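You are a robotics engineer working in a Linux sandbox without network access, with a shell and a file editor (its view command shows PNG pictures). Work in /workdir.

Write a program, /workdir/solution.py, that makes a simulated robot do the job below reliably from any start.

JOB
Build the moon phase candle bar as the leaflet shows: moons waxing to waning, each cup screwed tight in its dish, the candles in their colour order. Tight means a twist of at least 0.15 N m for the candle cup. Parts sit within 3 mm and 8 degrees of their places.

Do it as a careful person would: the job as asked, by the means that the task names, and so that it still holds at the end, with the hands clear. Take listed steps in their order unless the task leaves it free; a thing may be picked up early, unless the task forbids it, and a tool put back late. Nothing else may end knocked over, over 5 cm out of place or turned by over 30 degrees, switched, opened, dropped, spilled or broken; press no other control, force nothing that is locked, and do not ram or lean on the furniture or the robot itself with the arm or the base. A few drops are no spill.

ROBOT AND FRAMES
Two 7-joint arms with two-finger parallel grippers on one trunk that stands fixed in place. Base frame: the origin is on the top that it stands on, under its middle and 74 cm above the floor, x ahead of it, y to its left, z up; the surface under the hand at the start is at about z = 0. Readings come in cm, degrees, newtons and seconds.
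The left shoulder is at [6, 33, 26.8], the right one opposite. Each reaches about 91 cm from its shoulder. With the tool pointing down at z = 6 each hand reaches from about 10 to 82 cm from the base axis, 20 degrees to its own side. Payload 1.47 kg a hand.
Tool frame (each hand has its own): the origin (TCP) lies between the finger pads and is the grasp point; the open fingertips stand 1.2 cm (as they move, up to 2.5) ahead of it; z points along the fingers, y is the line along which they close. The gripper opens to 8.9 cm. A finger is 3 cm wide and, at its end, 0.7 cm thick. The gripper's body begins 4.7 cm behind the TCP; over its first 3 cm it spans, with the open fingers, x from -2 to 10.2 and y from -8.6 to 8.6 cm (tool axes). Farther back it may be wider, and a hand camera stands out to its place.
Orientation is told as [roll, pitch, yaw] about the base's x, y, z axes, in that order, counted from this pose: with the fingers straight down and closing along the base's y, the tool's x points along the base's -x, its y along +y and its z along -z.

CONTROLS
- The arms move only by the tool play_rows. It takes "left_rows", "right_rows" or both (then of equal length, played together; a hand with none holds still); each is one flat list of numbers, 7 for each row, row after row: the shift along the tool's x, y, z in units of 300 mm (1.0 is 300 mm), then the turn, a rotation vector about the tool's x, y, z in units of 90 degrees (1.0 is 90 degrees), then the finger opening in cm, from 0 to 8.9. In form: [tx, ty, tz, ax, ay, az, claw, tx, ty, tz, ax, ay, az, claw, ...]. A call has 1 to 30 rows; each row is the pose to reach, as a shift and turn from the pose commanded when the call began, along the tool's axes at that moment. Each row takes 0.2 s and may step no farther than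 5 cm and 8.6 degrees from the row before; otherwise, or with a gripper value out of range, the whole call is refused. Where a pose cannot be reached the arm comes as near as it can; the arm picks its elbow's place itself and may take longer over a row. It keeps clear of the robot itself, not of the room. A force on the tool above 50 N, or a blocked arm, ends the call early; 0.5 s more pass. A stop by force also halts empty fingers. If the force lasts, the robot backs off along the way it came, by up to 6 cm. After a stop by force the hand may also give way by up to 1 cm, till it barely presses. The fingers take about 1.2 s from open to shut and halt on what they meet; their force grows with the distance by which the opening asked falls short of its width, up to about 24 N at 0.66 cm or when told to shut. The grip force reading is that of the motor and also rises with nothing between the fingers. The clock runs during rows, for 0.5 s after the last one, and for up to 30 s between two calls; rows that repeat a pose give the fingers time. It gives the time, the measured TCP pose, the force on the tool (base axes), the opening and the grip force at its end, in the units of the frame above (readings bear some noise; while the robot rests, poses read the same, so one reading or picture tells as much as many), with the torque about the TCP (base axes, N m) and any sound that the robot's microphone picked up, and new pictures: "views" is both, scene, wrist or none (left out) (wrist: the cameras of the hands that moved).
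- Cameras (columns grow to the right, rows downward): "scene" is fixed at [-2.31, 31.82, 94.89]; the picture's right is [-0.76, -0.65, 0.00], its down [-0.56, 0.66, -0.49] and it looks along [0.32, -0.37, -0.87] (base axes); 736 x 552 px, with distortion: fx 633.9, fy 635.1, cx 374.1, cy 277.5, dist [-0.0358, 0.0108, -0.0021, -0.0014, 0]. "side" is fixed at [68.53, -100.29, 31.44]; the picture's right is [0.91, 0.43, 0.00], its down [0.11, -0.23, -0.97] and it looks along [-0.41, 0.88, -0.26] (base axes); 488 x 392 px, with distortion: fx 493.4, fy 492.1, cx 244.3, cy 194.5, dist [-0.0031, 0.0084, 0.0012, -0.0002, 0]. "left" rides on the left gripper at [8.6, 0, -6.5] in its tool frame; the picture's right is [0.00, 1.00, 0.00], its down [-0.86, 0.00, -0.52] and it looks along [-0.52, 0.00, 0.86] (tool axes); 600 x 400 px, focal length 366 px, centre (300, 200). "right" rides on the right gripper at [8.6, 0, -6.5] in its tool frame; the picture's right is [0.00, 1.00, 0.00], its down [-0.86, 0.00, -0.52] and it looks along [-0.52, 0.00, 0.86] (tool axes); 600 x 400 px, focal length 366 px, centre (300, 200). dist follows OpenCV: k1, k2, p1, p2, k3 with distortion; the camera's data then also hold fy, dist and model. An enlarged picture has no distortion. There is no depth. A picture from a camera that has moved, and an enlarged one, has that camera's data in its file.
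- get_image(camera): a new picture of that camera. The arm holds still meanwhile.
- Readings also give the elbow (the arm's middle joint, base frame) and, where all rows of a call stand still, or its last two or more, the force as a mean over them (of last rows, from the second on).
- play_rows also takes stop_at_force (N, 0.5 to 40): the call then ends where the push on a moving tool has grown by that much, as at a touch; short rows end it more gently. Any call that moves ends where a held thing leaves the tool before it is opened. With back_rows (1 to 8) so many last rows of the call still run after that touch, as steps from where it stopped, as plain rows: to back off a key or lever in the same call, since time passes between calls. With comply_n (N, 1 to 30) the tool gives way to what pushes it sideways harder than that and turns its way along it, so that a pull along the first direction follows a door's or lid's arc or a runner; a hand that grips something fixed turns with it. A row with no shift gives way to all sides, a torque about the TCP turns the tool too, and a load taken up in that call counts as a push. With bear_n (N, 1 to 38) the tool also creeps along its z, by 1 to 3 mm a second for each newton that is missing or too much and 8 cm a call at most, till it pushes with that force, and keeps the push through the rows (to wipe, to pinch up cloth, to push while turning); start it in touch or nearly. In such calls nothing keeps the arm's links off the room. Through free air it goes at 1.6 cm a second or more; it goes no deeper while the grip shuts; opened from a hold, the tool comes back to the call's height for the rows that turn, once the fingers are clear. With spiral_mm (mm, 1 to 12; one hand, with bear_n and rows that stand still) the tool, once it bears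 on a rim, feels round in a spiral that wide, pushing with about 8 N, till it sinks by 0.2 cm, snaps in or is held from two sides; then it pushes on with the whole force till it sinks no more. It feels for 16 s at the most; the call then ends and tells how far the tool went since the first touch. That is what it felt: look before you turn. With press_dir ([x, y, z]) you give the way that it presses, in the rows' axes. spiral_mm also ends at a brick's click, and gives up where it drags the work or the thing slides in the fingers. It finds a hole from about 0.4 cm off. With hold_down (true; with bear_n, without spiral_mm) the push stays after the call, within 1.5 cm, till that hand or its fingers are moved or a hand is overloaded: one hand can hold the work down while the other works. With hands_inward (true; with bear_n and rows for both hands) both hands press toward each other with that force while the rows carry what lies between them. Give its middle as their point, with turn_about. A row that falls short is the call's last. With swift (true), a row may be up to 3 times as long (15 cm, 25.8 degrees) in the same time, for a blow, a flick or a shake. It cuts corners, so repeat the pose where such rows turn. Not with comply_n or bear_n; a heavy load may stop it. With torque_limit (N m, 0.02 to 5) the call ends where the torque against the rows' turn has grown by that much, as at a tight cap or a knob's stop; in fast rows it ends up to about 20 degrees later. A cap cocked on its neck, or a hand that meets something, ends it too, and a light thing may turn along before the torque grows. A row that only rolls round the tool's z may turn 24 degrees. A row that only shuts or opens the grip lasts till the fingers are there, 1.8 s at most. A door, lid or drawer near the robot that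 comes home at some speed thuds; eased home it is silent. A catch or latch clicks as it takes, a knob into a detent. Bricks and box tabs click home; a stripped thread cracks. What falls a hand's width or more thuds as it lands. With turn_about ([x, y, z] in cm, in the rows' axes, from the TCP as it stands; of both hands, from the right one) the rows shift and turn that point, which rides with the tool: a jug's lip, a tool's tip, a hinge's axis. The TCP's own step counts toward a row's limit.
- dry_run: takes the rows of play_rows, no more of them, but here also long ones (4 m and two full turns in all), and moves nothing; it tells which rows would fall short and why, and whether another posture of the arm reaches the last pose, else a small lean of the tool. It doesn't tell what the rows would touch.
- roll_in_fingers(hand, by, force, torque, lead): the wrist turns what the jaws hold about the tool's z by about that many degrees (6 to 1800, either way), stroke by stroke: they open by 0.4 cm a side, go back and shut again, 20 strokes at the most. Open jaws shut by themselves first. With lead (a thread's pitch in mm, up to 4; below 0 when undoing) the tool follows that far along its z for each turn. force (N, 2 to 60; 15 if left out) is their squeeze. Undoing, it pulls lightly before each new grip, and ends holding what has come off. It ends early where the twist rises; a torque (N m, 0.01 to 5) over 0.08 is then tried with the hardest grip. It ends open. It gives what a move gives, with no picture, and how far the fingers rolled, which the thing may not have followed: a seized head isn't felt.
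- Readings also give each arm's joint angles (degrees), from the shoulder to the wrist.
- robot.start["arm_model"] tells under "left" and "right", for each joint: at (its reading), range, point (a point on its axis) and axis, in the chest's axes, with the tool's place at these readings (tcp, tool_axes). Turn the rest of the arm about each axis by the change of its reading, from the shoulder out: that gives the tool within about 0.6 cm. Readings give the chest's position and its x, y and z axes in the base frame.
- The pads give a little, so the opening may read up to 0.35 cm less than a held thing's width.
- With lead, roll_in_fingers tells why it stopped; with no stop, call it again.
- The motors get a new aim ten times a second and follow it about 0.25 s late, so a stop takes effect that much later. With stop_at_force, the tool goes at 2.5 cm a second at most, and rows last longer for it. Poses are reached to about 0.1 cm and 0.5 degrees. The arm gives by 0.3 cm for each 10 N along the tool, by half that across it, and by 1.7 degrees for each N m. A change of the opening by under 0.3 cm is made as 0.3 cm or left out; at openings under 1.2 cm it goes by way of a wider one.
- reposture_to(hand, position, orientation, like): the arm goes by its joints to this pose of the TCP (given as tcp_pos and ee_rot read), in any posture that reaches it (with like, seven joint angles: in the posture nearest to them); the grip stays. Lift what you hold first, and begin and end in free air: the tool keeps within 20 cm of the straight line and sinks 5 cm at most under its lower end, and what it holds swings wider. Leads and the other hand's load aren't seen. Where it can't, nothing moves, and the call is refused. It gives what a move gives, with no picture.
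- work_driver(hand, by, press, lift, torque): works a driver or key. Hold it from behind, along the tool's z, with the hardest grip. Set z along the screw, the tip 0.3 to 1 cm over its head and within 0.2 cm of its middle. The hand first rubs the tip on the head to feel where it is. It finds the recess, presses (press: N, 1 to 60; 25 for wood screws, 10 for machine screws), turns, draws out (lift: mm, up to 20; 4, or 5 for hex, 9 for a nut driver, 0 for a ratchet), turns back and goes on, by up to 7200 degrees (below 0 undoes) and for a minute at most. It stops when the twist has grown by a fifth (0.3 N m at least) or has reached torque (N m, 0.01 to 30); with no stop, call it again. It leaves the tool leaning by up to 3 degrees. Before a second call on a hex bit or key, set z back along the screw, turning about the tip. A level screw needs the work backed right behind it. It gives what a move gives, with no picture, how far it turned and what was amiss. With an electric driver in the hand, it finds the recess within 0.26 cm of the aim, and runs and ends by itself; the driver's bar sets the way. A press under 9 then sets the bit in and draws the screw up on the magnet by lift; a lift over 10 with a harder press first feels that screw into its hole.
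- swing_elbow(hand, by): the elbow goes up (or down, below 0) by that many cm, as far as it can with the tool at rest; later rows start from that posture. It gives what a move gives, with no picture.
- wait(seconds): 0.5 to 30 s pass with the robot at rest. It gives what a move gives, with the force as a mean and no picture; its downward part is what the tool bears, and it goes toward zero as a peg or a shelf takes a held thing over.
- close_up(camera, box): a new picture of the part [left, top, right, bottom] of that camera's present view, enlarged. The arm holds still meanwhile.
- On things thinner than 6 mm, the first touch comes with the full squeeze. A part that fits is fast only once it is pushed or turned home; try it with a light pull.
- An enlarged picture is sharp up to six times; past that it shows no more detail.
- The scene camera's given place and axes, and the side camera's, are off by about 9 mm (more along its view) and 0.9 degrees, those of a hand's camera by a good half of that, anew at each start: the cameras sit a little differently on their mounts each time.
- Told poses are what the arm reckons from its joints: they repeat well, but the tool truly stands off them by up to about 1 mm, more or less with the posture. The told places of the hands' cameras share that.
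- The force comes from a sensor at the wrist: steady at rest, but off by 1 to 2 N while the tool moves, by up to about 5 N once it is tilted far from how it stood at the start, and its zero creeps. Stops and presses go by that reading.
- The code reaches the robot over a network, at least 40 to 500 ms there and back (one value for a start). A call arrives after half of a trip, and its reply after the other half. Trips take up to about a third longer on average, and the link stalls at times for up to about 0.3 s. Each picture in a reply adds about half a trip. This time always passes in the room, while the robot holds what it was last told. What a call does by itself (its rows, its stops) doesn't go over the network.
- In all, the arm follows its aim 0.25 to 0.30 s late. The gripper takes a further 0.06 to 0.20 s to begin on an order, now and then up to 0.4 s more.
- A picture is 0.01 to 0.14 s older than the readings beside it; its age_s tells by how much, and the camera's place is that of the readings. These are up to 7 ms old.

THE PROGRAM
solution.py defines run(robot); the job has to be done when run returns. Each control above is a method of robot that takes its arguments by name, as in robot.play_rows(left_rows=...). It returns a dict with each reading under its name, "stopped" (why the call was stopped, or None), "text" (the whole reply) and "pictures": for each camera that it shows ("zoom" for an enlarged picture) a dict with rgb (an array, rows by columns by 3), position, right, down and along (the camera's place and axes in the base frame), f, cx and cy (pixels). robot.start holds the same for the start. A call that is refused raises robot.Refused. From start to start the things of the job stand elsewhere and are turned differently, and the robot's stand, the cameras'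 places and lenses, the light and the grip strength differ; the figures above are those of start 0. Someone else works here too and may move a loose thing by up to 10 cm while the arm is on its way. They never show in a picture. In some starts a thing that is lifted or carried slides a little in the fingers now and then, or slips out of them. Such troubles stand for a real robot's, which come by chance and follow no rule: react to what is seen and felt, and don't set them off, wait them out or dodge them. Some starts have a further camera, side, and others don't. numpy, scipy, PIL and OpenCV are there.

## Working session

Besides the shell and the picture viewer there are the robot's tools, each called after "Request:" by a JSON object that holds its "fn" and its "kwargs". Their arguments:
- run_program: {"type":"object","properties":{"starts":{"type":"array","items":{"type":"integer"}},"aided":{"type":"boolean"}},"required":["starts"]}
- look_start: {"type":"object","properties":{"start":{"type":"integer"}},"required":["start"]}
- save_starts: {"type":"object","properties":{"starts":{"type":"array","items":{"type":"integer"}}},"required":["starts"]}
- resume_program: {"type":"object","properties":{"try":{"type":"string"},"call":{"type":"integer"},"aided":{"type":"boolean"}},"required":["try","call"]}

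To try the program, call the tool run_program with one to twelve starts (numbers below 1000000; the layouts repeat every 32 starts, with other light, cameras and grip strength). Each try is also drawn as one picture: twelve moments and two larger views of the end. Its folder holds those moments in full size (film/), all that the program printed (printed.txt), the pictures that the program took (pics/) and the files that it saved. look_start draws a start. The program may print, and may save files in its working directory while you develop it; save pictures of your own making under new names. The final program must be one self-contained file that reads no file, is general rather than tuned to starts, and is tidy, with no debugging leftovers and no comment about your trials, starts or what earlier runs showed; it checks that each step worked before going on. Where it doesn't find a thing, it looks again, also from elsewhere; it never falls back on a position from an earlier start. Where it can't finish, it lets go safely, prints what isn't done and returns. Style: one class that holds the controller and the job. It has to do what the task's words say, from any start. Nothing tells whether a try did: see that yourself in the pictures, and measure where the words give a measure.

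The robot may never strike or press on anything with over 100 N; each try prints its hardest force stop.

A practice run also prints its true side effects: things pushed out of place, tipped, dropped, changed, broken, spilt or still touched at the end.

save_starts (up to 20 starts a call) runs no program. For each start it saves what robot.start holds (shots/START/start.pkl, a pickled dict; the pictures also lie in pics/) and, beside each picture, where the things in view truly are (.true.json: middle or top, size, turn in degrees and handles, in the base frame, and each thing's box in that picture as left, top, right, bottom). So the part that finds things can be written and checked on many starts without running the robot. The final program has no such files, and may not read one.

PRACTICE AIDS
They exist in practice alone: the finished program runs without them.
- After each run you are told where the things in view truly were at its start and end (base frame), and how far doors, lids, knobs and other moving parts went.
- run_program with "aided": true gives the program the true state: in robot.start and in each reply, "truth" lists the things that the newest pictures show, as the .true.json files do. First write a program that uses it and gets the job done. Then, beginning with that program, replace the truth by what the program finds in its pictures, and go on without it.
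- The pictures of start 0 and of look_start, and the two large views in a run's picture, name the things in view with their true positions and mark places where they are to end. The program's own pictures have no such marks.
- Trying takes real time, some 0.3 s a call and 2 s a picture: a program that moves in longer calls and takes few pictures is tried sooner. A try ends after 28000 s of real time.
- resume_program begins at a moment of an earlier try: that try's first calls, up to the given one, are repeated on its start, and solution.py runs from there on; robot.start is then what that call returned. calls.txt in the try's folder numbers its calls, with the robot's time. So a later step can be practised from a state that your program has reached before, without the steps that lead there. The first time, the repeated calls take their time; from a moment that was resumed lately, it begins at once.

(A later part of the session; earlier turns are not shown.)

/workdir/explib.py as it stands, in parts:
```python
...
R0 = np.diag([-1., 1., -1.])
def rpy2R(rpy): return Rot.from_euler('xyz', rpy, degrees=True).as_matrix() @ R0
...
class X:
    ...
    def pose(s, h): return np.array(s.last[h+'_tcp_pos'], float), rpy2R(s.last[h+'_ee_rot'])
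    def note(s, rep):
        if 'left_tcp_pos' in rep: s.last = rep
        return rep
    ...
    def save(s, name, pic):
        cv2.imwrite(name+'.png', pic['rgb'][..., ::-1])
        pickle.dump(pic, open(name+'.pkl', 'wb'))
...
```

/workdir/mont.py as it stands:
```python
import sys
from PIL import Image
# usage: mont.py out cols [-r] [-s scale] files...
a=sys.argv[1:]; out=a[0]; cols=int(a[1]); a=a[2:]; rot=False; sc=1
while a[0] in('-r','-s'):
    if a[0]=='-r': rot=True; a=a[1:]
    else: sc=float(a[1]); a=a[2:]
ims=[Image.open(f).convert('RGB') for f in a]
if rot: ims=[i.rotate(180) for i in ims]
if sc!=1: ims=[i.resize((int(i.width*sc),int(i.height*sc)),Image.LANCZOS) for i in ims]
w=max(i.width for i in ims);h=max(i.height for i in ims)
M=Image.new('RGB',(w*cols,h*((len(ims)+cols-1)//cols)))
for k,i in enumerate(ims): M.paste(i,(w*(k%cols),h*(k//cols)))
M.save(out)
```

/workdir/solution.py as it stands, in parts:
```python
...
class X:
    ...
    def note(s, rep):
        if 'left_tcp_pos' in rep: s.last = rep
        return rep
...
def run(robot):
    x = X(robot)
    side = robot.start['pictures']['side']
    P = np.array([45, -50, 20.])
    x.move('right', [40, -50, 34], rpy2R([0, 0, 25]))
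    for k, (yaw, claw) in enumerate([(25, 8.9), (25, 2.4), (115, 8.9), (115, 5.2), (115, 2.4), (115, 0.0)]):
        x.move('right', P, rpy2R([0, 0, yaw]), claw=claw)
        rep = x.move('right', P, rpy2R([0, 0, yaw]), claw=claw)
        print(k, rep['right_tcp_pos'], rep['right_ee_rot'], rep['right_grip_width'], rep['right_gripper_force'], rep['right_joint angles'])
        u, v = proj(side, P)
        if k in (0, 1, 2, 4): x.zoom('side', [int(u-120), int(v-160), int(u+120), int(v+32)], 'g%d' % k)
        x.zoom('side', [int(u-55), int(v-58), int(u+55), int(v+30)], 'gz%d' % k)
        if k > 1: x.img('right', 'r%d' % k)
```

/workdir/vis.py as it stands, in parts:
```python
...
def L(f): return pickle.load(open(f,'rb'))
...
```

View /workdir/tmp/m.png

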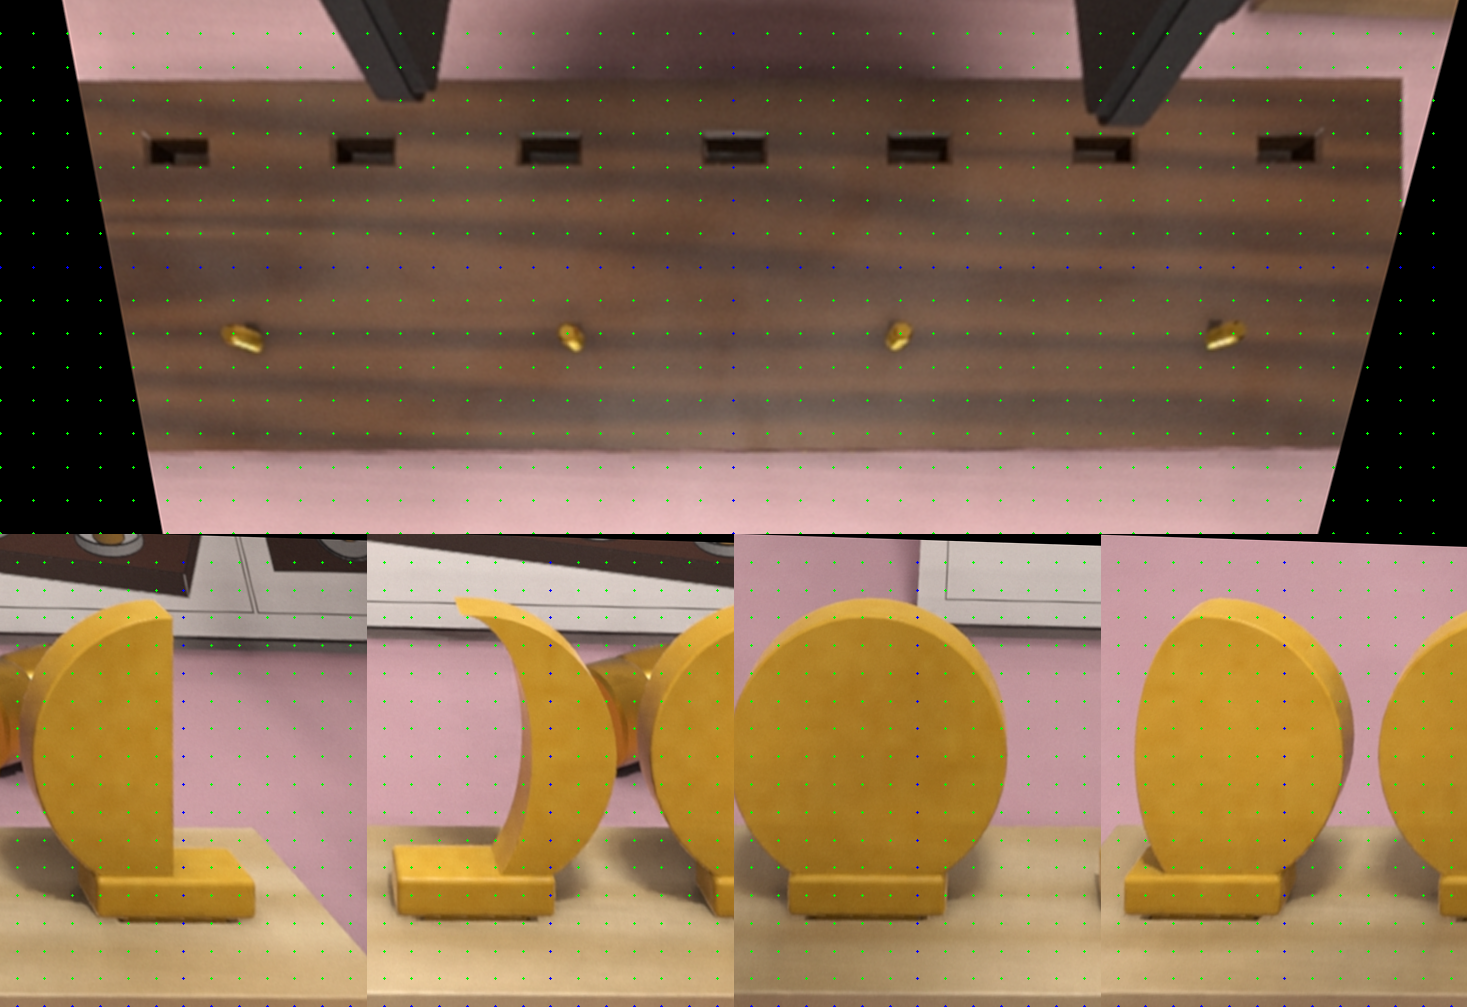

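```bash
cd /workdir; cat >> explib.py <<'EOF'
def Rz(a): return Rot.from_euler('z', a, degrees=True).as_matrix()
def down(cam, tilt=0):
    "tool pointing down, camera toward azimuth cam; tilt>0 leans the fingers toward the camera's side"
    return Rz(cam + 180) @ R0 @ Rot.from_euler('y', tilt, degrees=True).as_matrix()
SH = {'left': np.array([6, 33.]), 'right': np.array([6, -33.])}
def wrap(a): return (a + 180) % 360 - 180
def azim(h, p): return np.degrees(np.arctan2(p[1]-SH[h][1], p[0]-SH[h][0]))
def fly(x, h, p, cam, tilt=0, claw=None, **kw):
    p0, Ra = x.pose(h); p = np.array(p, float)
    cam0 = np.degrees(np.arctan2(-Ra[0,1], Ra[1,1])) + 180
    t0 = Rot.from_matrix(down(cam0).T @ Ra).as_rotvec(degrees=True)[1]
    j7 = x.last[h+'_joint angles'][6] * (-1 if h == 'right' else 1)
    s0 = wrap(cam0 - azim(h, p0) - j7) + j7; s1 = wrap(cam - azim(h, p))
    c0 = azim(h, p0) + s0; c1 = azim(h, p) + s1
    n = int(max(1, np.ceil(np.linalg.norm(p-p0)/4.5), np.ceil(np.hypot(c1-c0, tilt-t0)/8)))
    path = [(p0+(p-p0)*i/n, down(c0+(c1-c0)*i/n, t0+(tilt-t0)*i/n)) for i in range(1, n+1)]
    if claw is not None: x.claw[h] = claw
    while path:
        part, path = path[:20], path[20:]
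        p0, Ra = x.pose(h); rows = []
        for q, R in part: rows += list(Ra.T@(q-p0)/30) + list(Rot.from_matrix(Ra.T@R).as_rotvec(degrees=True)/90) + [x.claw[h]]
        rep = x.note(x.r.play_rows(**{h+'_rows': [float(v) for v in rows]}, **kw))
    extra = [l for l in rep['text'].split('\n') if 'reach' in l or 'short' in l]
    print(h, rep[h+'_tcp_pos'], rep[h+'_ee_rot'], rep[h+'_joint angles'], rep[h+'_elbow'], rep['stopped'] or '', extra or '')
    return rep
def shot(x, h, name):
    pic = dict(x.r.get_image(camera=h)['pictures'][h]); pic['tcp'] = x.pose(h); pic['hand'] = h; pic['grip'] = x.last[h+'_grip_width']; pic['q'] = x.last[h+'_joint angles']
    x.save(name, pic); return pic
EOF
cat explib.py > solution.py; cat >> solution.py <<'EOF'
def run(robot):
    x = X(robot)
    k = 0
    fly(x, 'left', [30, 45, 35], 0)
    for h in ('right', 'left'):
        for cam, tilt, z, d in [(0, 0, 30, 10), (0, 20, 30, -2), (0, 0, 16, 2), (70, 0, 16, 2), (-70, 0, 16, 2), (-90, 0, 28, 9), (90 if h=='right' else 45, 0, 28, 9), (150 if h == 'right' else -160, 0, 16, 2), (0, 20, 16, -4)]:
            c = np.radians(cam)
            fly(x, h, [26.5 + d*np.cos(c), -11.5 + d*np.sin(c), z], cam, tilt)
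            shot(x, h, 'v%02d' % k); k += 1
        fly(x, h, [30, -55 if h == 'right' else 45, 35], 0)
EOF
```

```text
(no output)
```

Request:
{"fn": "run_program", "kwargs": {"starts": [0]}}

```text
start 0: the program ran to its end; ended at 87 s after 44 calls; force stops 0; side effects: none; picture: runs/007_start0/film.png
truly, at the start (base frame, cm): candle bar middle [26.5, -11.5, 1.7], turned -88.0 degrees; crescent moon middle [39.4, 4.6, 4.1], turned -85.0 degrees; half moon middle [38.5, -46.5, 4.1], turned 90.0 degrees; gibbous moon middle [38.5, 15.8, 4.1], turned -85.0 degrees; full moon middle [38.9, 10.7, 4.1], turned -85.0 degrees; gibbous moon middle [38.5, -40.6, 4.1], turned -90.0 degrees; half moon middle [39.8, 0.1, 4.1], turned 95.0 degrees; crescent moon middle [38.5, -33.6, 4.1], turned -90.0 degrees; drip dish middle [38.8, 28.7, 0.6], turned -113.0 degrees; drip dish middle [11.7, -20.6, 0.6], turned -16.0 degrees; drip dish middle [46.4, -43.7, 0.6], turned 52.0 degrees; drip dish middle [32.5, -60.0, 0.6], turned 168.0 degrees; chime candle middle [39.8, -18.8, 5.6], turned -92.0 degrees; chime candle middle [40.0, -13.6, 5.6], turned -92.0 degrees; chime candle middle [39.5, -24.0, 5.6], turned -92.0 degrees; chime candle middle [40.2, -8.4, 5.6], turned -92.0 degrees
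truly, at the end (base frame, cm): candle bar middle [26.5, -11.5, 1.7], turned -88.0 degrees; crescent moon middle [39.4, 4.6, 4.1], turned -85.0 degrees; half moon middle [38.5, -46.5, 4.1], turned 90.0 degrees; gibbous moon middle [38.5, 15.8, 4.1], turned -85.0 degrees; full moon middle [38.9, 10.7, 4.1], turned -85.0 degrees; gibbous moon middle [38.5, -40.6, 4.1], turned -90.0 degrees; half moon middle [39.8, 0.1, 4.1], turned 95.0 degrees; crescent moon middle [38.5, -33.6, 4.1], turned -90.0 degrees; drip dish middle [38.8, 28.7, 0.6], turned -113.0 degrees; drip dish middle [11.7, -20.6, 0.6], turned -16.0 degrees; drip dish middle [46.4, -43.7, 0.6], turned 52.0 degrees; drip dish middle [32.5, -60.0, 0.6], turned 168.0 degrees; chime candle middle [39.8, -18.8, 5.6], turned -92.0 degrees; chime candle middle [40.0, -13.6, 5.6], turned -92.0 degrees; chime candle middle [39.5, -24.0, 5.6], turned -92.0 degrees; chime candle middle [40.2, -8.4, 5.6], turned -92.0 degrees
left [30.04, 45.03, 34.97] [0.4, 0.0, -180.0] [-17.6, -40.8, -6.0, 131.4, -3.5, 89.4, -22.1] [-8.6, 28.89, 52.41]  
right [36.48, -11.56, 29.92] [0.0, 0.0, 179.7] [30.8, -20.7, 3.7, 125.8, 1.4, 74.9, 34.2] [1.09, -35.5, 56.1]  
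right [24.54, -11.52, 30.03] [0.0, 20.0, -179.8] [37.2, -52.8, 18.0, 149.0, -1.0, 69.3, 49.9] [-11.19, -43.99, 48.49]  
right [28.58, -11.43, 16.08] [-0.2, 0.1, -179.8] [34.6, -26.8, 9.0, 153.8, 5.2, 52.7, 39.3] [-1.49, -37.21, 55.3]  
right [27.18, -9.63, 15.96] [0.1, 0.1, -110.3] [47.9, -25.6, -0.1, 153.4, -0.1, 52.1, -21.9] [0.7, -38.9, 55.49]  
right [27.1, -13.42, 15.99] [0.2, -0.1, 110.2] [21.5, -34.1, 21.1, 157.4, 14.3, 55.9, 100.8] [-6.19, -35.8, 53.81]  
right [26.47, -20.42, 27.98] [-0.1, 0.0, 90.0] [12.7, -50.5, 13.0, 147.1, 10.1, 82.7, 109.7] [-13.21, -36.09, 49.41]  
right [26.48, -2.53, 27.98] [0.1, 0.3, -90.1] [60.6, -21.8, -3.9, 130.0, -1.5, 71.5, -32.5] [3.31, -38.38, 55.92]  
right [24.7, -10.59, 15.93] [-0.2, 0.1, -30.0] [68.2, -32.3, -17.9, 156.9, -11.5, 54.9, -90.4] [3.2, -44.18, 54.2]  
right [22.51, -11.47, 16.05] [0.0, 20.1, 179.7] [35.0, -52.9, 34.1, 169.6, 12.5, 47.9, 52.4] [-12.7, -42.51, 47.89]  
right [30.12, -54.99, 34.96] [-0.2, 0.0, -179.5] [17.8, -43.0, -39.4, 122.6, -25.5, 92.8, -15.0] [-9.2, -41.41, 51.01]  
left [36.44, -11.4, 29.81] [-0.2, 0.0, -179.9] [3.5, 22.7, 64.5, 89.8, -20.8, 80.8, 69.7] [19.11, 27.48, 52.99]  
left [24.49, -11.59, 30.02] [0.1, 19.9, 179.8] [-0.9, -14.7, 70.1, 113.3, -5.2, 64.6, 71.3] [0.31, 27.99, 55.62]  
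left [28.43, -11.46, 16.04] [0.0, -0.1, -179.9] [1.4, 22.6, 67.5, 115.8, -24.7, 57.7, 81.1] [18.99, 27.78, 53.1]  
left [27.23, -9.68, 16.06] [-0.1, 0.0, -110.1] [9.0, 10.3, 56.5, 121.4, -10.6, 53.4, 141.3] [13.32, 27.4, 55.11]  
left [27.17, -13.33, 16.01] [-0.1, 0.1, 110.0] [-0.3, 35.3, 76.5, 112.1, -38.6, 64.3, 22.4] [24.0, 28.02, 50.01]  
left [26.48, -20.5, 27.92] [-0.1, -0.1, 90.1] [19.0, 39.9, 74.8, 81.7, -38.3, 86.9, 2.1] [23.1, 21.79, 48.4]  
left [32.86, -5.14, 28.0] [0.2, -0.2, -134.8] [-19.8, -7.9, 71.0, 111.0, 8.0, 71.6, 93.7] [5.51, 27.5, 56.11]  
left [24.58, -12.14, 16.0] [-0.1, -0.1, 19.6] [-3.4, 31.4, 79.7, 117.2, -35.7, 61.7, -67.1] [22.31, 28.81, 51.28]  
left [22.44, -11.55, 15.98] [-0.4, 20.0, 179.7] [-35.3, -9.0, 110.8, 127.7, -15.7, 45.6, 86.6] [3.61, 25.31, 55.49]  
left [30.03, 45.07, 34.7] [0.6, -0.1, 179.9] [-92.3, 90.4, 148.7, 123.0, -47.7, 135.7, 49.3] [7.62, 62.41, 31.11]
```

```bash
cd /workdir; r=$(ls -d runs/* | tail -1); python3 mont.py tmp/m.png 4 -s 0.66 $r/v*.png
```

```text
(no output)
```

View /workdir/tmp/m.png

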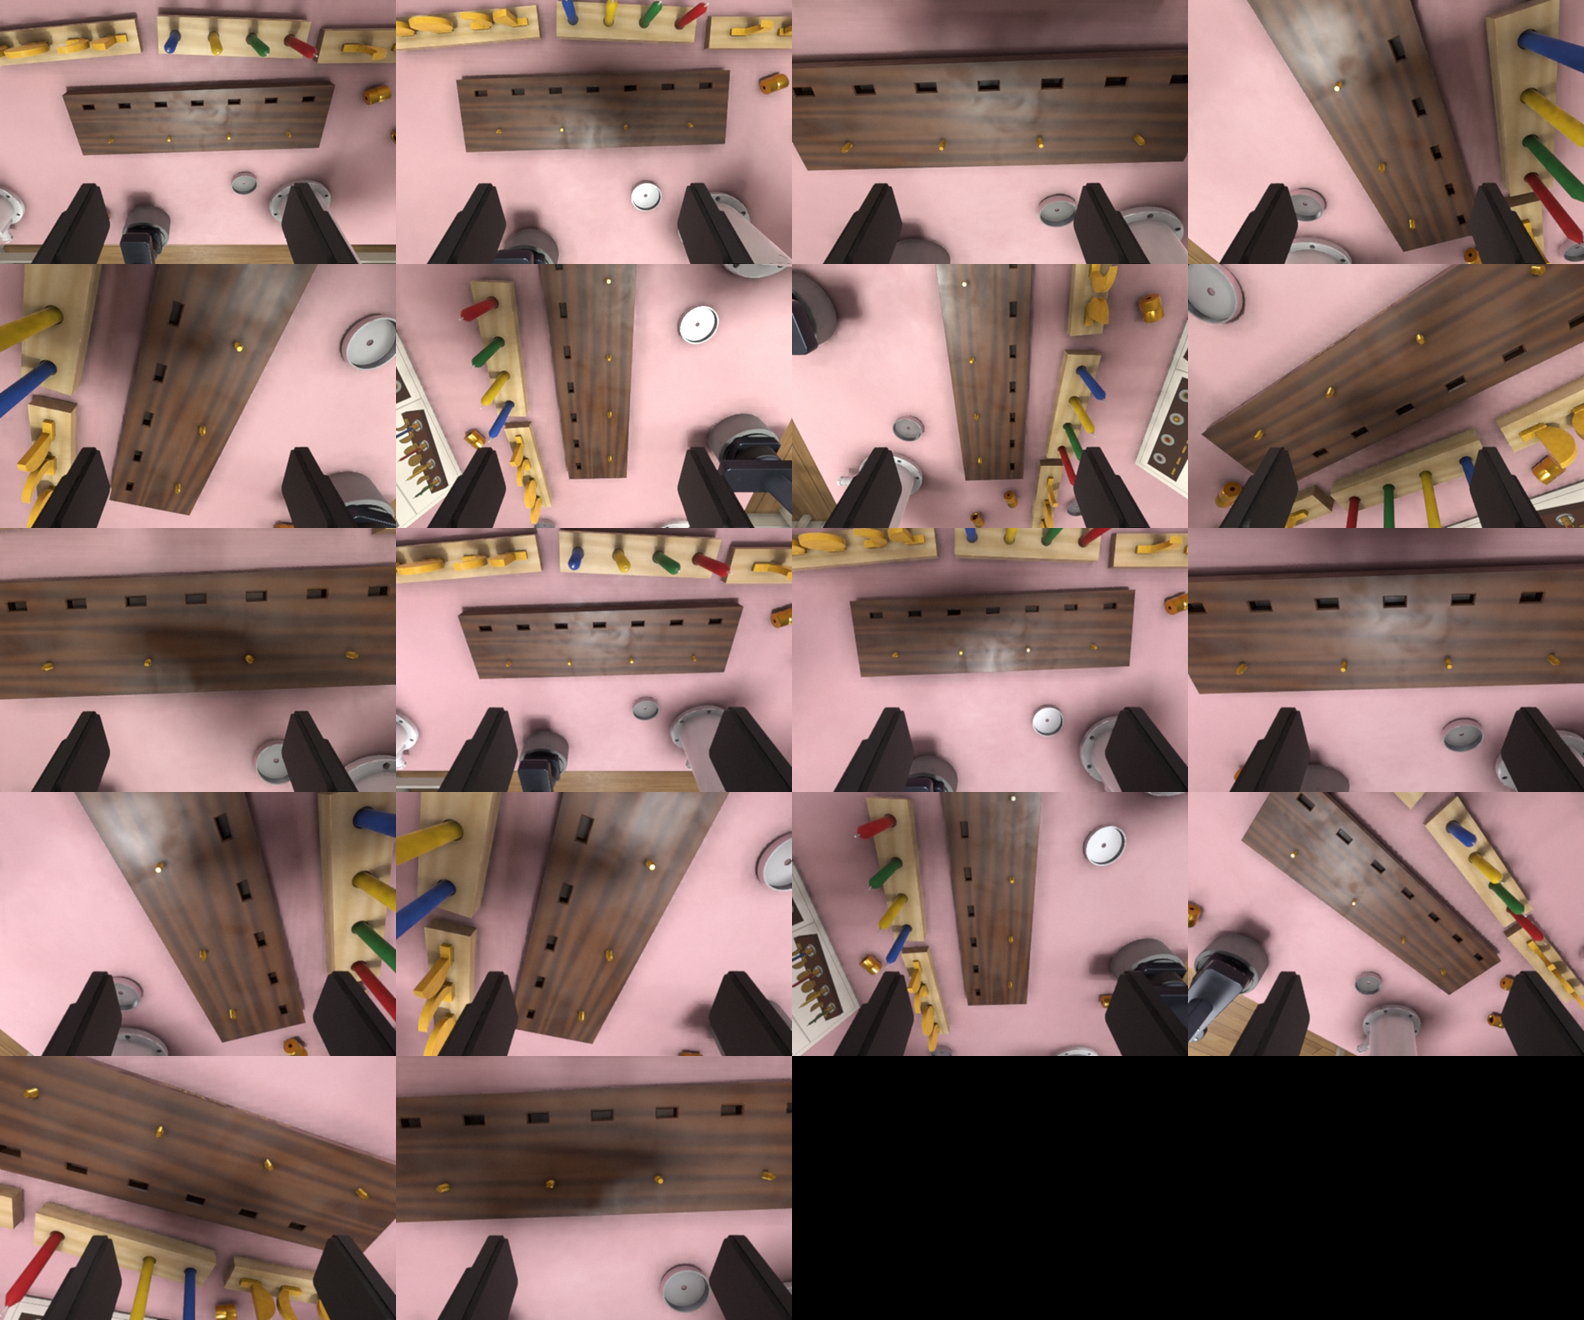

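```bash
cd /workdir; python3 - <<'EOF'
from vis import *
from explib import *
np.set_printoptions(precision=3,suppress=True,linewidth=200)
for k in range(18):
    p=L(f'runs/007_start0/v{k:02d}.pkl'); P,R=p['tcp']
    C=np.stack([p['right'],p['down'],p['along']],1)
    print(k,R.T@(p['position']-P),Rot.from_matrix(R.T@C).as_euler('ZXY',degrees=True),p['f'],p['cx'],p['cy'],p['age_s'])
for s in range(10):
    st=L(f'shots/{s}/start.pkl')
    for h in('left','right'):
        p=st['pictures'][h];P=np.array(st[h+'_tcp_pos']);R=rpy2R(st[h+'_ee_rot']);C=np.stack([p['right'],p['down'],p['along']],1)
        print(s,h,R.T@(p['position']-P),Rot.from_matrix(R.T@C).as_euler('ZXY',degrees=True),p['f'],p['cx'],p['cy'],p.get('dist'))
EOF
```

```text
0 [ 8.649 -0.175 -6.52 ] [ 89.706 -31.007  -0.279] 366.3 300.0 200.0 0.024
1 [ 8.611 -0.079 -6.465] [ 89.935 -31.157  -0.132] 366.3 300.0 200.0 0.024
2 [ 8.581 -0.053 -6.445] [ 89.936 -31.037  -0.176] 366.3 300.0 200.0 0.044
3 [ 8.688 -0.053 -6.415] [ 89.81  -31.06   -0.077] 366.3 300.0 200.0 0.017
4 [ 8.544 -0.005 -6.445] [ 89.932 -31.22   -0.065] 366.3 300.0 200.0 0.036
5 [ 8.55  -0.011 -6.46 ] [ 90.002 -31.144   0.082] 366.3 300.0 200.0 0.03
6 [ 8.693 -0.004 -6.375] [ 90.055 -30.996  -0.03 ] 366.3 300.0 200.0 0.041
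7 [ 8.665  0.027 -6.415] [ 90.255 -31.113   0.277] 366.3 300.0 200.0 0.021
8 [ 8.583 -0.071 -6.432] [ 89.81  -31.152  -0.201] 366.3 300.0 200.0 0.024
9 [ 8.73   0.053 -6.49 ] [ 89.961 -31.118  -0.2  ] 366.3 300.0 200.0 0.043
10 [ 8.734  0.02  -6.442] [ 89.995 -31.116  -0.073] 366.3 300.0 200.0 0.036
11 [ 8.729  0.025 -6.455] [ 89.86  -31.159  -0.163] 366.3 300.0 200.0 0.029
12 [ 8.648  0.051 -6.45 ] [ 89.9   -30.999  -0.08 ] 366.3 300.0 200.0 0.032
13 [ 8.689 -0.141 -6.465] [ 89.881 -31.189  -0.009] 366.3 300.0 200.0 0.025
14 [ 8.639 -0.156 -6.455] [ 90.026 -31.252   0.089] 366.3 300.0 200.0 0.019
15 [ 8.703  0.124 -6.47 ] [ 90.057 -30.966  -0.12 ] 366.3 300.0 200.0 0.023
16 [ 8.527 -0.081 -6.475] [ 89.933 -31.1     0.179] 366.3 300.0 200.0 0.033
17 [ 8.714  0.044 -6.428] [ 89.918 -31.106  -0.237] 366.3 300.0 200.0 0.042
0 left [ 8.5  -0.02 -6.47] [ 90.086 -31.148   0.144] 366.3 300.0 200.0 None
0 right [ 8.651  0.08  -6.445] [ 90.092 -31.138   0.106] 366.3 300.0 200.0 None
1 left [ 8.629 -0.096 -6.475] [ 89.969 -31.083   0.045] 366.3 300.0 200.0 None
1 right [ 8.579  0.021 -6.465] [ 89.96  -31.072  -0.059] 366.3 300.0 200.0 None
2 left [ 8.559  0.07  -6.465] [ 90.038 -31.105  -0.002] 366.3 300.0 200.0 None
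2 right [ 8.679  0.009 -6.445] [ 90.105 -31.061   0.022] 366.3 300.0 200.0 None
3 left [ 8.66 -0.08 -6.47] [ 89.99  -31.118  -0.081] 366.3 300.0 200.0 None
3 right [ 8.58   0.035 -6.46 ] [ 90.019 -31.139  -0.093] 366.3 300.0 200.0 None
4 left [ 8.56  0.05 -6.48] [ 90.088 -31.136   0.061] 366.3 300.0 200.0 None
4 right [ 8.67  0.02 -6.43] [ 90.07  -31.121   0.042] 366.3 300.0 200.0 None
5 left [ 8.709  0.02  -6.485] [ 90.101 -31.172   0.074] 366.3 300.0 200.0 None
5 right [ 8.63  -0.045 -6.43 ] [ 90.053 -31.198   0.061] 366.3 300.0 200.0 None
6 left [ 8.62 -0.1  -6.47] [ 90.046 -31.136   0.087] 366.3 300.0 200.0 None
6 right [ 8.58   0.066 -6.44 ] [ 90.08  -31.151   0.089] 366.3 300.0 200.0 None
7 left [ 8.691  0.054 -6.465] [ 89.971 -31.115  -0.031] 366.3 300.0 200.0 None
7 right [ 8.629 -0.05  -6.465] [ 89.984 -31.01   -0.025] 366.3 300.0 200.0 None
8 left [ 8.69  0.05 -6.47] [ 89.993 -31.198   0.029] 366.3 300.0 200.0 None
8 right [ 8.642 -0.043 -6.43 ] [ 89.966 -31.196  -0.018] 366.3 300.0 200.0 None
9 left [ 8.589 -0.061 -6.465] [ 90.008 -31.077   0.065] 366.3 300.0 200.0 None
9 right [ 8.62  0.03 -6.47] [ 90.006 -31.064   0.033] 366.3 300.0 200.0 None
```

```bash
cd /workdir; cat > cal0.py <<'EOF'
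from vis import *
from explib import *
from scipy.optimize import least_squares
from scipy.ndimage import map_coordinates
import sys
np.set_printoptions(precision=3,suppress=True,linewidth=200)
pics=[L(f'runs/007_start0/v{k:02d}.pkl') for k in range(18)]
mode=sys.argv[1]
CN=Rot.from_euler('ZXY',[90,-31.12,0],degrees=True).as_matrix()
for p in pics:
    if mode=='cam': p['P0']=p['position']; p['C0']=np.stack([p['right'],p['down'],p['along']],1)
    else: p['P0']=p['tcp'][0]+p['tcp'][1]@[8.62,0,-6.46]; p['C0']=p['tcp'][1]@CN
    g=cv2.GaussianBlur(p['rgb'].astype(np.float32),(0,0),0.6)
    p['g']=g
names='bx by yaw Lx Ly H sp sy sl sw tp ty tr f k1 z0'.split()
x0=np.r_[[26.5,-11.5,-88,21,5.8,2.2,5.75,3.7,1.05,0.55,10,-2.2,0.27,1,0,0],np.zeros(12)]
def cam(p,x):
    d=x[16:22] if p['hand']=='right' else x[22:28]
    return p['P0']+p['C0']@d[:3], p['C0']@Rot.from_rotvec(d[3:],degrees=True).as_matrix()
def pr(p,x,Q):
    P,C=cam(p,x); d=(Q-P)@C; xy=d[:,:2]/d[:,2:]; xy=xy*(1+x[14]*(xy**2).sum(1,keepdims=True))
    return xy*p['f']*x[13]+[p['cx']-.5,p['cy']-.5]
def model(p,x,xref):
    def W(x): return Rz(x[2]),np.array([x[0],x[1],x[15]])
    R,T=W(xref); c=R.T@(cam(p,xref)[0]-T)
    Lx,Ly,H=x[3:6]; pts=[];tan=[];out=[];kind=[]
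    for ax,sg in[(0,1),(0,-1),(1,1),(1,-1)]:
        e=[Lx,Ly]; vis=c[ax]*sg>xref[3+ax]
        for t in np.linspace(-.93,.93,14 if ax==0 else 40):
            q=[0,0,0 if vis else H]; q[ax]=sg*e[ax]; q[1-ax]=t*e[1-ax]
            pts.append(q); tan.append(np.eye(3)[1-ax]); out.append(np.eye(3)[ax]*sg); kind.append(1 if vis else 0)
    for i in range(7):
        for ax,sg in[(0,1),(0,-1),(1,1),(1,-1)]:
            if c[ax]*sg < ([(i-3)*xref[6],xref[7]][ax])*sg+0.0: continue
            for t in ([0] if ax==0 else [-.5,0,.5]):
                q=np.array([(i-3)*x[6],x[7],H]); e=x[8:10]; q[ax]+=sg*e[ax]; q[1-ax]+=t*e[1-ax]
                pts.append(q); tan.append(np.eye(3)[1-ax]); out.append(np.eye(3)[ax]*sg); kind.append(2)
    for i in range(4):
        s=np.array([(i-1.5)*x[10],x[11],H]); v=np.array([(i-1.5)*xref[10],xref[11],0])-c; v[2]=0; v/=np.linalg.norm(v); n=np.array([-v[1],v[0],0])
        for sg in(1,-1):
            for z in(.3,.6,.9):
                pts.append(s+sg*n*x[12]+[0,0,z]); tan.append([0,0,1]); out.append(sg*n); kind.append(3)
    R,T=W(x)
    return np.array(pts)@R.T+T,np.array(tan)@R.T,np.array(out)@R.T,np.array(kind)
x=x0.copy()
free=[i for i in range(28) if i not in (3,15)]
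if len(sys.argv)>2: free=[i for i in free if i not in (13,14)]
for reach in [14,9,6,4,3,2,2]:
    obs=[]
    for p in pics:
        Q,T,O,K=model(p,x,x); uv=pr(p,x,Q); t=pr(p,x,Q+.01*T)-uv; n=t[:,::-1]*[1,-1]; n/=np.linalg.norm(n,axis=1,keepdims=True)
        n*=np.sign(((pr(p,x,Q+.01*O)-uv)*n).sum(1))[:,None]
        s=np.arange(-reach-1,reach+1.01,.25); S=uv[:,None]+s[None,:,None]*n[:,None]
        prof=cv2.remap(p['g'],S[...,0].astype(np.float32),S[...,1].astype(np.float32),cv2.INTER_CUBIC)
        F=np.where((K==3)[:,None],-(prof[...,0]+prof[...,1]-2*prof[...,2]),prof.sum(2))
        d=F[:,4:]-F[:,:-4]; j=d[:,1:-1].argmax(1)+1; r=np.arange(len(j)); a,b,c=d[r,j-1],d[r,j],d[r,j+1]
        off=s[j+2]+.25*np.clip((a-c)/(2*(a-2*b+c)-1e-9),-1,1)
        fin=(uv[:,1]>265)&(abs(abs(uv[:,0]-300)-190)<80)
        ok=(uv[:,0]>reach+2)&(uv[:,0]<597-reach)&(uv[:,1]>reach+2)&(uv[:,1]<397-reach)&~fin&(b>np.where(K<2,50,15))&((K<2)|(reach<7))
        obs.append((ok,uv+off[:,None]*n,n,K))
    xref=x.copy()
    def res(v):
        y=xref.copy(); y[free]=v
        return np.concatenate([((pr(p,y,model(p,y,xref)[0])-m)*n).sum(1)[ok] for p,(ok,m,n,K) in zip(pics,obs)]+[(v-x0[free])*(3 if reach>5 else .05)*np.where(np.isin(free,[13,14]),30,1)])
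    r=least_squares(res,x[free],loss='soft_l1',f_scale=.5,max_nfev=6); x[free]=r.x
print(dict(zip(names,x[:16].round(3).tolist())),x[16:22],x[22:],'mad',np.median(abs(r.fun)))
for k,(p,(ok,m,n,K)) in enumerate(zip(pics,obs)):
    e=((pr(p,x,model(p,x,xref)[0])-m)*n).sum(1)
    print(k,[(round(float(np.median(e[ok&(K==j)])),2),round(float(np.median(abs(e[ok&(K==j)]))),2)) for j in range(4) if (ok&(K==j)).any()])
EOF
time python3 cal0.py cam; python3 cal0.py tcp
```

```text
{'bx': 26.72, 'by': -11.376, 'yaw': -88.133, 'Lx': 21.0, 'Ly': 6.006, 'H': 2.173, 'sp': 5.83, 'sy': 3.396, 'sl': 0.994, 'sw': 0.465, 'tp': 10.014, 'ty': -2.616, 'tr': 0.289, 'f': 1.006, 'k1': -0.003, 'z0': 0.0} [ 0.156 -0.175 -1.31   0.061 -0.162  0.312] [-0.815  0.38   0.136 -0.297  0.036  0.268] mad 0.46335938545655075
0 [(-0.11, 0.19), (-1.61, 1.61), (0.41, 0.44), (0.09, 0.27)]
1 [(-0.12, 0.24), (0.49, 0.74), (0.19, 0.41)]
2 [(0.04, 0.09), (-0.32, 0.32), (0.17, 0.47)]
3 [(0.09, 0.2), (0.86, 0.92), (-0.24, 0.74)]
4 [(-0.21, 0.26), (-0.12, 0.6), (-0.01, 0.81)]
5 [(-0.23, 0.5), (-0.48, 0.48), (-0.17, 0.85)]
6 [(0.15, 0.27), (-0.34, 0.39), (0.03, 0.26)]
7 [(0.28, 0.28), (-0.63, 0.63), (-0.71, 0.8), (0.06, 0.62)]
8 [(0.8, 0.8), (-0.49, 0.73), (-0.41, 0.44)]
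9 [(-0.1, 0.11), (-1.47, 1.47), (0.49, 0.49), (0.4, 0.45)]
10 [(0.06, 0.17), (-0.32, 0.45), (-0.03, 0.26)]
11 [(-0.4, 0.4), (-0.6, 0.82), (-0.06, 1.0)]
12 [(1.12, 1.13), (0.65, 0.65), (0.82, 0.85)]
13 [(0.15, 0.8), (-0.19, 0.59), (-0.2, 0.77)]
14 [(-0.16, 0.86), (1.32, 1.32), (-0.29, 1.3)]
15 [(0.67, 0.67), (-1.4, 1.4), (-0.51, 0.9), (0.15, 1.19)]
16 [(1.79, 1.82), (2.86, 2.86), (0.93, 1.39)]
17 [(0.09, 0.11), (-0.21, 0.65), (-0.49, 0.6)]
{'bx': 26.738, 'by': -11.491, 'yaw': -88.073, 'Lx': 21.0, 'Ly': 6.008, 'H': 2.249, 'sp': 5.831, 'sy': 3.388, 'sl': 1.004, 'sw': 0.465, 'tp': 10.029, 'ty': -2.626, 'tr': 0.298, 'f': 1.002, 'k1': 0.001, 'z0': 0.0} [ 0.265 -0.102 -1.294  0.174 -0.366  0.13 ] [-0.977  0.26   0.099 -0.365  0.281  0.143] mad 0.3899008277025449
0 [(-0.4, 0.53), (-0.96, 0.96), (0.71, 0.75), (0.13, 0.59)]
1 [(-0.04, 0.26), (0.08, 0.46), (0.17, 0.28)]
2 [(-0.1, 0.2), (-0.18, 0.35), (0.2, 0.43)]
3 [(-0.21, 0.25), (0.44, 0.92), (-0.17, 0.64)]
4 [(0.1, 0.29), (-0.31, 0.64), (0.15, 0.66)]
5 [(0.3, 0.3), (0.05, 0.25), (-0.07, 0.35)]
6 [(-0.11, 0.24), (-0.17, 0.29), (0.07, 0.37)]
7 [(-1.64, 1.64), (-0.34, 0.49), (-0.65, 0.65), (-0.12, 0.66)]
8 [(0.88, 0.88), (-0.35, 0.47), (-0.21, 0.41)]
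9 [(0.03, 0.12), (-1.69, 1.69), (0.17, 0.18), (0.41, 0.43)]
10 [(-0.24, 0.34), (-0.38, 0.49), (0.08, 0.35)]
11 [(0.24, 0.26), (-0.85, 0.89), (0.38, 0.62)]
12 [(0.2, 0.33), (0.67, 0.67), (-0.43, 0.52)]
13 [(-0.02, 0.37), (0.31, 0.61), (-0.32, 0.63)]
14 [(0.48, 0.48), (0.43, 0.43), (-0.19, 0.22)]
15 [(-0.03, 0.24), (-1.64, 1.64), (0.14, 0.38), (0.09, 0.35)]
16 [(-0.65, 0.78), (1.71, 1.71), (0.91, 0.91), (0.12, 0.75)]
17 [(0.02, 0.15), (-0.18, 0.41), (-0.54, 0.61)]
real	0m13.561s
user	0m14.160s
sys	0m0.150s
```

```bash
cd /workdir; cat >> cal0.py <<'EOF'
print('per view shift of bar (mm) and cam-tcp discrepancy at bar (mm)')
E=[];D=[]
for k,(p,(ok,m,n,K)) in enumerate(zip(pics,obs)):
    Q=model(p,x,xref)[0]; c=np.array([x[0],x[1],2.2])
    def res(v): return ((pr(p,x,(Q-c)@Rot.from_rotvec(v[3:],degrees=True).as_matrix().T+c+v[:3])-m)*n).sum(1)[ok&(K!=1)]
    r=least_squares(res,np.zeros(6),loss='soft_l1',f_scale=.3)
    Pa,Ca=p['position'],np.stack([p['right'],p['down'],p['along']],1); Pb,Cb=p['tcp'][0]+p['tcp'][1]@[8.62,0,-6.46],p['tcp'][1]@CN
    d=Pa+Ca@(Cb.T@(c-Pb))-c
    print(k,r.x[:3]*10,r.x[3:],'%.2f'%np.median(abs(r.fun)),d*10,Rot.from_matrix(Ca@Cb.T).as_rotvec(degrees=True), (Pa-Pb)*10); E.append(r.x[:3]*10);D.append(d*10)
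E=np.array(E);D=np.array(D);print(E.std(0),D.std(0),(E*D).sum(0)/(D*D).sum(0))
EOF
python3 cal0.py tcp x | tail -21; python3 cal0.py cam x| tail -1
```

```text
17 [(-0.02, 0.13), (-0.24, 0.47), (-0.54, 0.66)]
per view shift of bar (mm) and cam-tcp discrepancy at bar (mm)
0 [-0.915 -0.714 -0.233] [ 0.014 -0.068 -0.108] 0.10 [0.989 2.687 0.281] [ 0.239 -0.114  0.151] [0.301 1.751 0.6  ]
1 [ 0.073 -0.017 -0.305] [ 0.202  0.045 -0.011] 0.18 [-0.346  1.445  0.038] [0.107 0.037 0.036] [-0.107  0.794  0.014]
2 [ 0.113 -0.184 -0.054] [0.08  0.262 0.041] 0.14 [-0.093  1.113 -0.297] [ 0.151 -0.082 -0.027] [-0.387  0.525 -0.15 ]
3 [-0.18   0.3    0.191] [ 0.088 -0.145 -0.109] 0.15 [-0.138  1.018 -0.558] [0.079 0.041 0.15 ] [-0.261  0.821 -0.45 ]
4 [-0.463 -0.204 -0.782] [ 0.133 -0.053 -0.134] 0.13 [-0.211  1.107  0.033] [ 0.113 -0.018  0.034] [-0.215  0.726 -0.149]
5 [-0.512  1.986 -3.6  ] [ 0.478  0.146 -0.031] 0.31 [-0.399  0.84   0.059] [0.024 0.07  0.041] [0.113 0.7   0.   ]
6 [-0.44   0.157  0.462] [0.061 0.259 0.171] 0.12 [-0.392  1.43  -1.236] [ 0.124  0.026 -0.07 ] [-0.037  0.739 -0.85 ]
7 [-0.695  0.191  0.104] [-0.315  0.087  0.114] 0.12 [ 0.042  1.013 -0.44 ] [ 0.208 -0.113 -0.113] [-0.259  0.461 -0.45 ]
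8 [-0.197 -0.662 -2.672] [-0.004  2.272 -0.07 ] 0.25 [-0.376  1.196 -0.39 ] [0.132 0.031 0.14 ] [-0.249  0.708 -0.389]
9 [-0.056 -0.069 -0.046] [-0.022 -0.102  0.092] 0.12 [1.112 0.689 0.289] [ 0.171 -0.002 -0.064] [ 1.1   -0.525  0.3  ]
10 [-0.36   0.789 -0.262] [-0.039  0.015  0.096] 0.17 [1.167 0.242 0.216] [ 0.07  -0.005 -0.009] [ 1.136 -0.207  0.217]
11 [0.471 0.134 0.043] [-0.011  0.274 -0.048] 0.18 [0.951 0.149 0.027] [0.139 0.04  0.055] [ 1.088 -0.251 -0.049]
12 [ 0.172 -0.411 -0.089] [-0.09  -0.05   0.064] 0.15 [ 0.582  0.534 -0.328] [0.137 0.023 0.058] [ 0.571  0.089 -0.1  ]
13 [0.426 0.093 0.788] [-0.093 -0.031  0.025] 0.26 [ 1.298 -0.001  0.168] [0.067 0.017 0.115] [ 1.562 -0.166  0.05 ]
14 [-0.35   2.501 -3.512] [ 0.442 -0.007 -0.06 ] 0.27 [1.083 0.555 0.349] [0.132 0.076 0.02 ] [ 1.562 -0.187 -0.049]
15 [ 0.237 -0.44   0.624] [ 0.18   0.108 -0.024] 0.21 [ 1.403  0.987 -0.379] [ 0.182 -0.036 -0.119] [ 1.462 -0.284  0.102]
16 [ 0.671  0.315 -0.247] [ 0.117 -0.898 -0.236] 0.21 [0.81  0.326 0.102] [0.137 0.071 0.16 ] [ 1.149 -0.453  0.151]
17 [ 0.067 -0.254  0.055] [ 0.165  0.178 -0.084] 0.22 [1.052 0.368 0.023] [ 0.204 -0.015  0.031] [ 0.996 -0.441  0.015]
[0.413 0.812 1.282] [0.667 0.61  0.385] [ 0.065  0.007 -0.474]
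[0.5   1.147 1.568] [0.667 0.61  0.385] [0.372 0.067 0.232]
```

```bash
cd /workdir; cat > exp2lib.py <<'EOF'
import numpy as np, cv2, pickle
from scipy.spatial.transform import Rotation as Rot
np.set_printoptions(precision=2, suppress=True, linewidth=200)
R0 = np.diag([-1., 1., -1.]); UP = np.array([0, 0, 1.])
def rpy2R(rpy): return Rot.from_euler('xyz', rpy, degrees=True).as_matrix() @ R0
def R2rpy(R): return Rot.from_matrix(R @ R0.T).as_euler('xyz', degrees=True)
def Rz(a): return Rot.from_euler('z', a, degrees=True).as_matrix()
def RV(v): return Rot.from_rotvec(v, degrees=True).as_matrix()
def rv(R): return Rot.from_matrix(R).as_rotvec(degrees=True)
def down(cam, tilt=0): return Rz(cam + 180) @ R0 @ Rot.from_euler('y', tilt, degrees=True).as_matrix()
def cs(a): return np.array([np.cos(np.radians(a)), np.sin(np.radians(a)), 0])
def wrap(a): return (a + 180) % 360 - 180
class X:
    def __init__(s, robot):
        s.r = robot; s.last = robot.start; s.model = robot.start.get('arm_model')
        s.claw = {h: min(8.9, s.last[h+'_grip_width']) for h in ('left','right')}
        s.aim = {h: s.pose(h) for h in s.claw}
    def pose(s, h): return np.array(s.last[h+'_tcp_pos'], float), rpy2R(s.last[h+'_ee_rot'])
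    def note(s, rep):
        if 'left_tcp_pos' in rep: s.last = rep
        return rep
    def fk(s, h, q):
        m = s.model[h]; R = np.eye(3); t = np.array([0, 0, 26.8]); ax = []; pt = []
        for a, p, d in zip(np.array(m['axis']), np.array(m['point']), np.array(q) - m['at']):
            ax.append(R @ a); pt.append(R @ p + t); Q = RV(a / np.linalg.norm(a) * d); t = t + R @ (p - Q @ p); R = R @ Q
        return R @ m['tcp'] + t, R @ np.array(m['tool_axes']).T, np.array(ax), np.array(pt)
    def ik(s, h, p, R):
        sg = 1 if h == 'right' else -1
        az = np.degrees(np.arctan2(p[1] + 33*sg, p[0] - 6)); cam = np.degrees(np.arctan2(-R[0,1], R[1,1])) + 180
        q = np.array([az*sg, -10, 0, 130, 0, 60, wrap(az - cam)*sg])
        for i in range(100):
            P, Q, ax, pt = s.fk(h, q); e = np.r_[p - P, np.radians(rv(R @ Q.T))*30, -np.radians(q[2])*10]
            J = np.vstack([np.cross(ax, P - pt).T, ax.T*30, np.eye(7)[2]*10])
            dq = np.degrees(np.linalg.solve(J.T@J + np.eye(7)*1, J.T@e)); q = q + dq*min(1, 15/abs(dq).max())
            if abs(dq).max() < .01: break
        return q
    def show(s, h, tag=''):
        r = s.last; p, R = s.pose(h); a, A = s.aim[h]
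        print(tag, 't', r['t'], p, 'err', p - a, rv(R @ A.T), 'F', r[h+'_ft_force'], 'T', r[h+'_wrist_torque'], 'w', r[h+'_grip_width'], r[h+'_gripper_force'], r['stopped'] or '',
              [l for l in r['text'].split('\n') if not l.startswith(('left_', 'right_', 't:', 'chest')) and 'joints allow' not in l] or '')
    def rep(s, h, p, R):
        p = np.array(p, float); q = s.ik(h, p, R)
        s.note(s.r.reposture_to(hand=h, position=p.tolist(), orientation=R2rpy(R).tolist(), like=q.tolist())); s.aim[h] = (p, R)
        s.show(h, 'rep'); print('     q', q, np.array(s.last[h+'_joint angles']) - q)
    def move(s, h, p=None, R=None, claw=None, step=4.5, astep=8.0, hold=0, tag='mv', **kw):
        p0, Ra = s.aim[h]
        R = Ra if R is None else R; p = p0 if p is None else np.array(p, float)
        if claw is not None: s.claw[h] = claw
        d = Ra.T @ (p - p0); w = rv(Ra.T @ R)
        n = int(max(1, np.ceil(np.linalg.norm(d)/step), np.ceil(np.linalg.norm(w)/astep)))
        rows = []
        for i in list(range(1, n+1)) + [n]*hold: rows += list(d*i/n/30) + list(w*i/n/90) + [s.claw[h]]
        rep = s.note(s.r.play_rows(**{h+'_rows': [float(x) for x in rows]}, **kw)); s.aim[h] = (p, R)
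        if tag: s.show(h, tag)
        if rep['stopped'] or 'bear_n' in kw: s.aim[h] = s.pose(h)
        return rep
    def by(s, h, d, **kw): return s.move(h, s.aim[h][0] + d, **kw)
    def wait(s, h, t=0.5): s.note(s.r.wait(seconds=t)); s.show(h, 'wait')
    def save(s, name, pic, h):
        pic = dict(pic)
        if h in s.claw: pic.update(tcp=s.pose(h), hand=h, grip=s.last[h+'_grip_width'])
        cv2.imwrite(name+'.png', pic['rgb'][..., ::-1]); pickle.dump(pic, open(name+'.pkl', 'wb')); return pic
    def img(s, cam, name): return s.save(name, s.r.get_image(camera=cam)['pictures'][cam], cam)
    def zoom(s, cam, box, name): return s.save(name, s.r.close_up(camera=cam, box=box)['pictures']['zoom'], cam)
BAR = np.array([26.73, -11.49, 2.2]); BY = -88.08
def onbar(x, y, z=0): return BAR + Rz(BY) @ [x, y, z]
EOF
cat exp2lib.py > solution.py; cat >> solution.py <<'EOF'
def run(robot):
    x = X(robot); h = 'left'
    x.rep('right', [30, -55, 30], down(-20)); x.wait('right')
    tab = np.array([39.4, 4.6, 0]) - 0.55*cs(-85)
    g = tab + 1.0*cs(-85); R = down(-85+180+0) if False else down(-85)
    x.rep(h, g + 18*UP, R); x.wait(h); x.wait(h)
    x.by(h, [0.1, 0, 0]); x.wait(h); x.by(h, [-0.1, 0, 0]); x.wait(h)
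    x.move(h, claw=3)
    x.img(h, 'a0')
    x.move(h, g + 6.6*UP); x.wait(h); x.img(h, 'a1')
    x.move(h, claw=0); x.wait(h); x.img(h, 'a2')
    for i in range(3): x.by(h, [0, 0, .4], hold=2)
    x.by(h, [0, 0, 8]); x.img(h, 'a3'); x.zoom(h, [200, 200, 400, 333], 'a4')
    s = onbar(-17.4 + 1.0, 3.4); R = down(BY)
    x.move(h, s + 12*UP, R); x.img(h, 'a5')
    x.zoom('side', [220, 120, 320, 200], 'a6'); x.zoom('scene', [290, 280, 400, 363], 'a7')
    x.move(h, s + 6.3*UP, R); x.img(h, 'a8')
    for i in range(10):
        x.by(h, [0, 0, -.2], hold=2)
        if x.last[h+'_ft_force'][2] > 25: break
    x.img(h, 'a9')
    for i in range(3): x.by(h, [0, 0, .2], hold=2)
    x.by(h, [0, 0, -.4], hold=2)
    x.move(h, claw=3); x.by(h, [0, 0, 8]); x.img(h, 'b0')
EOF
```

```text
(no output)
```

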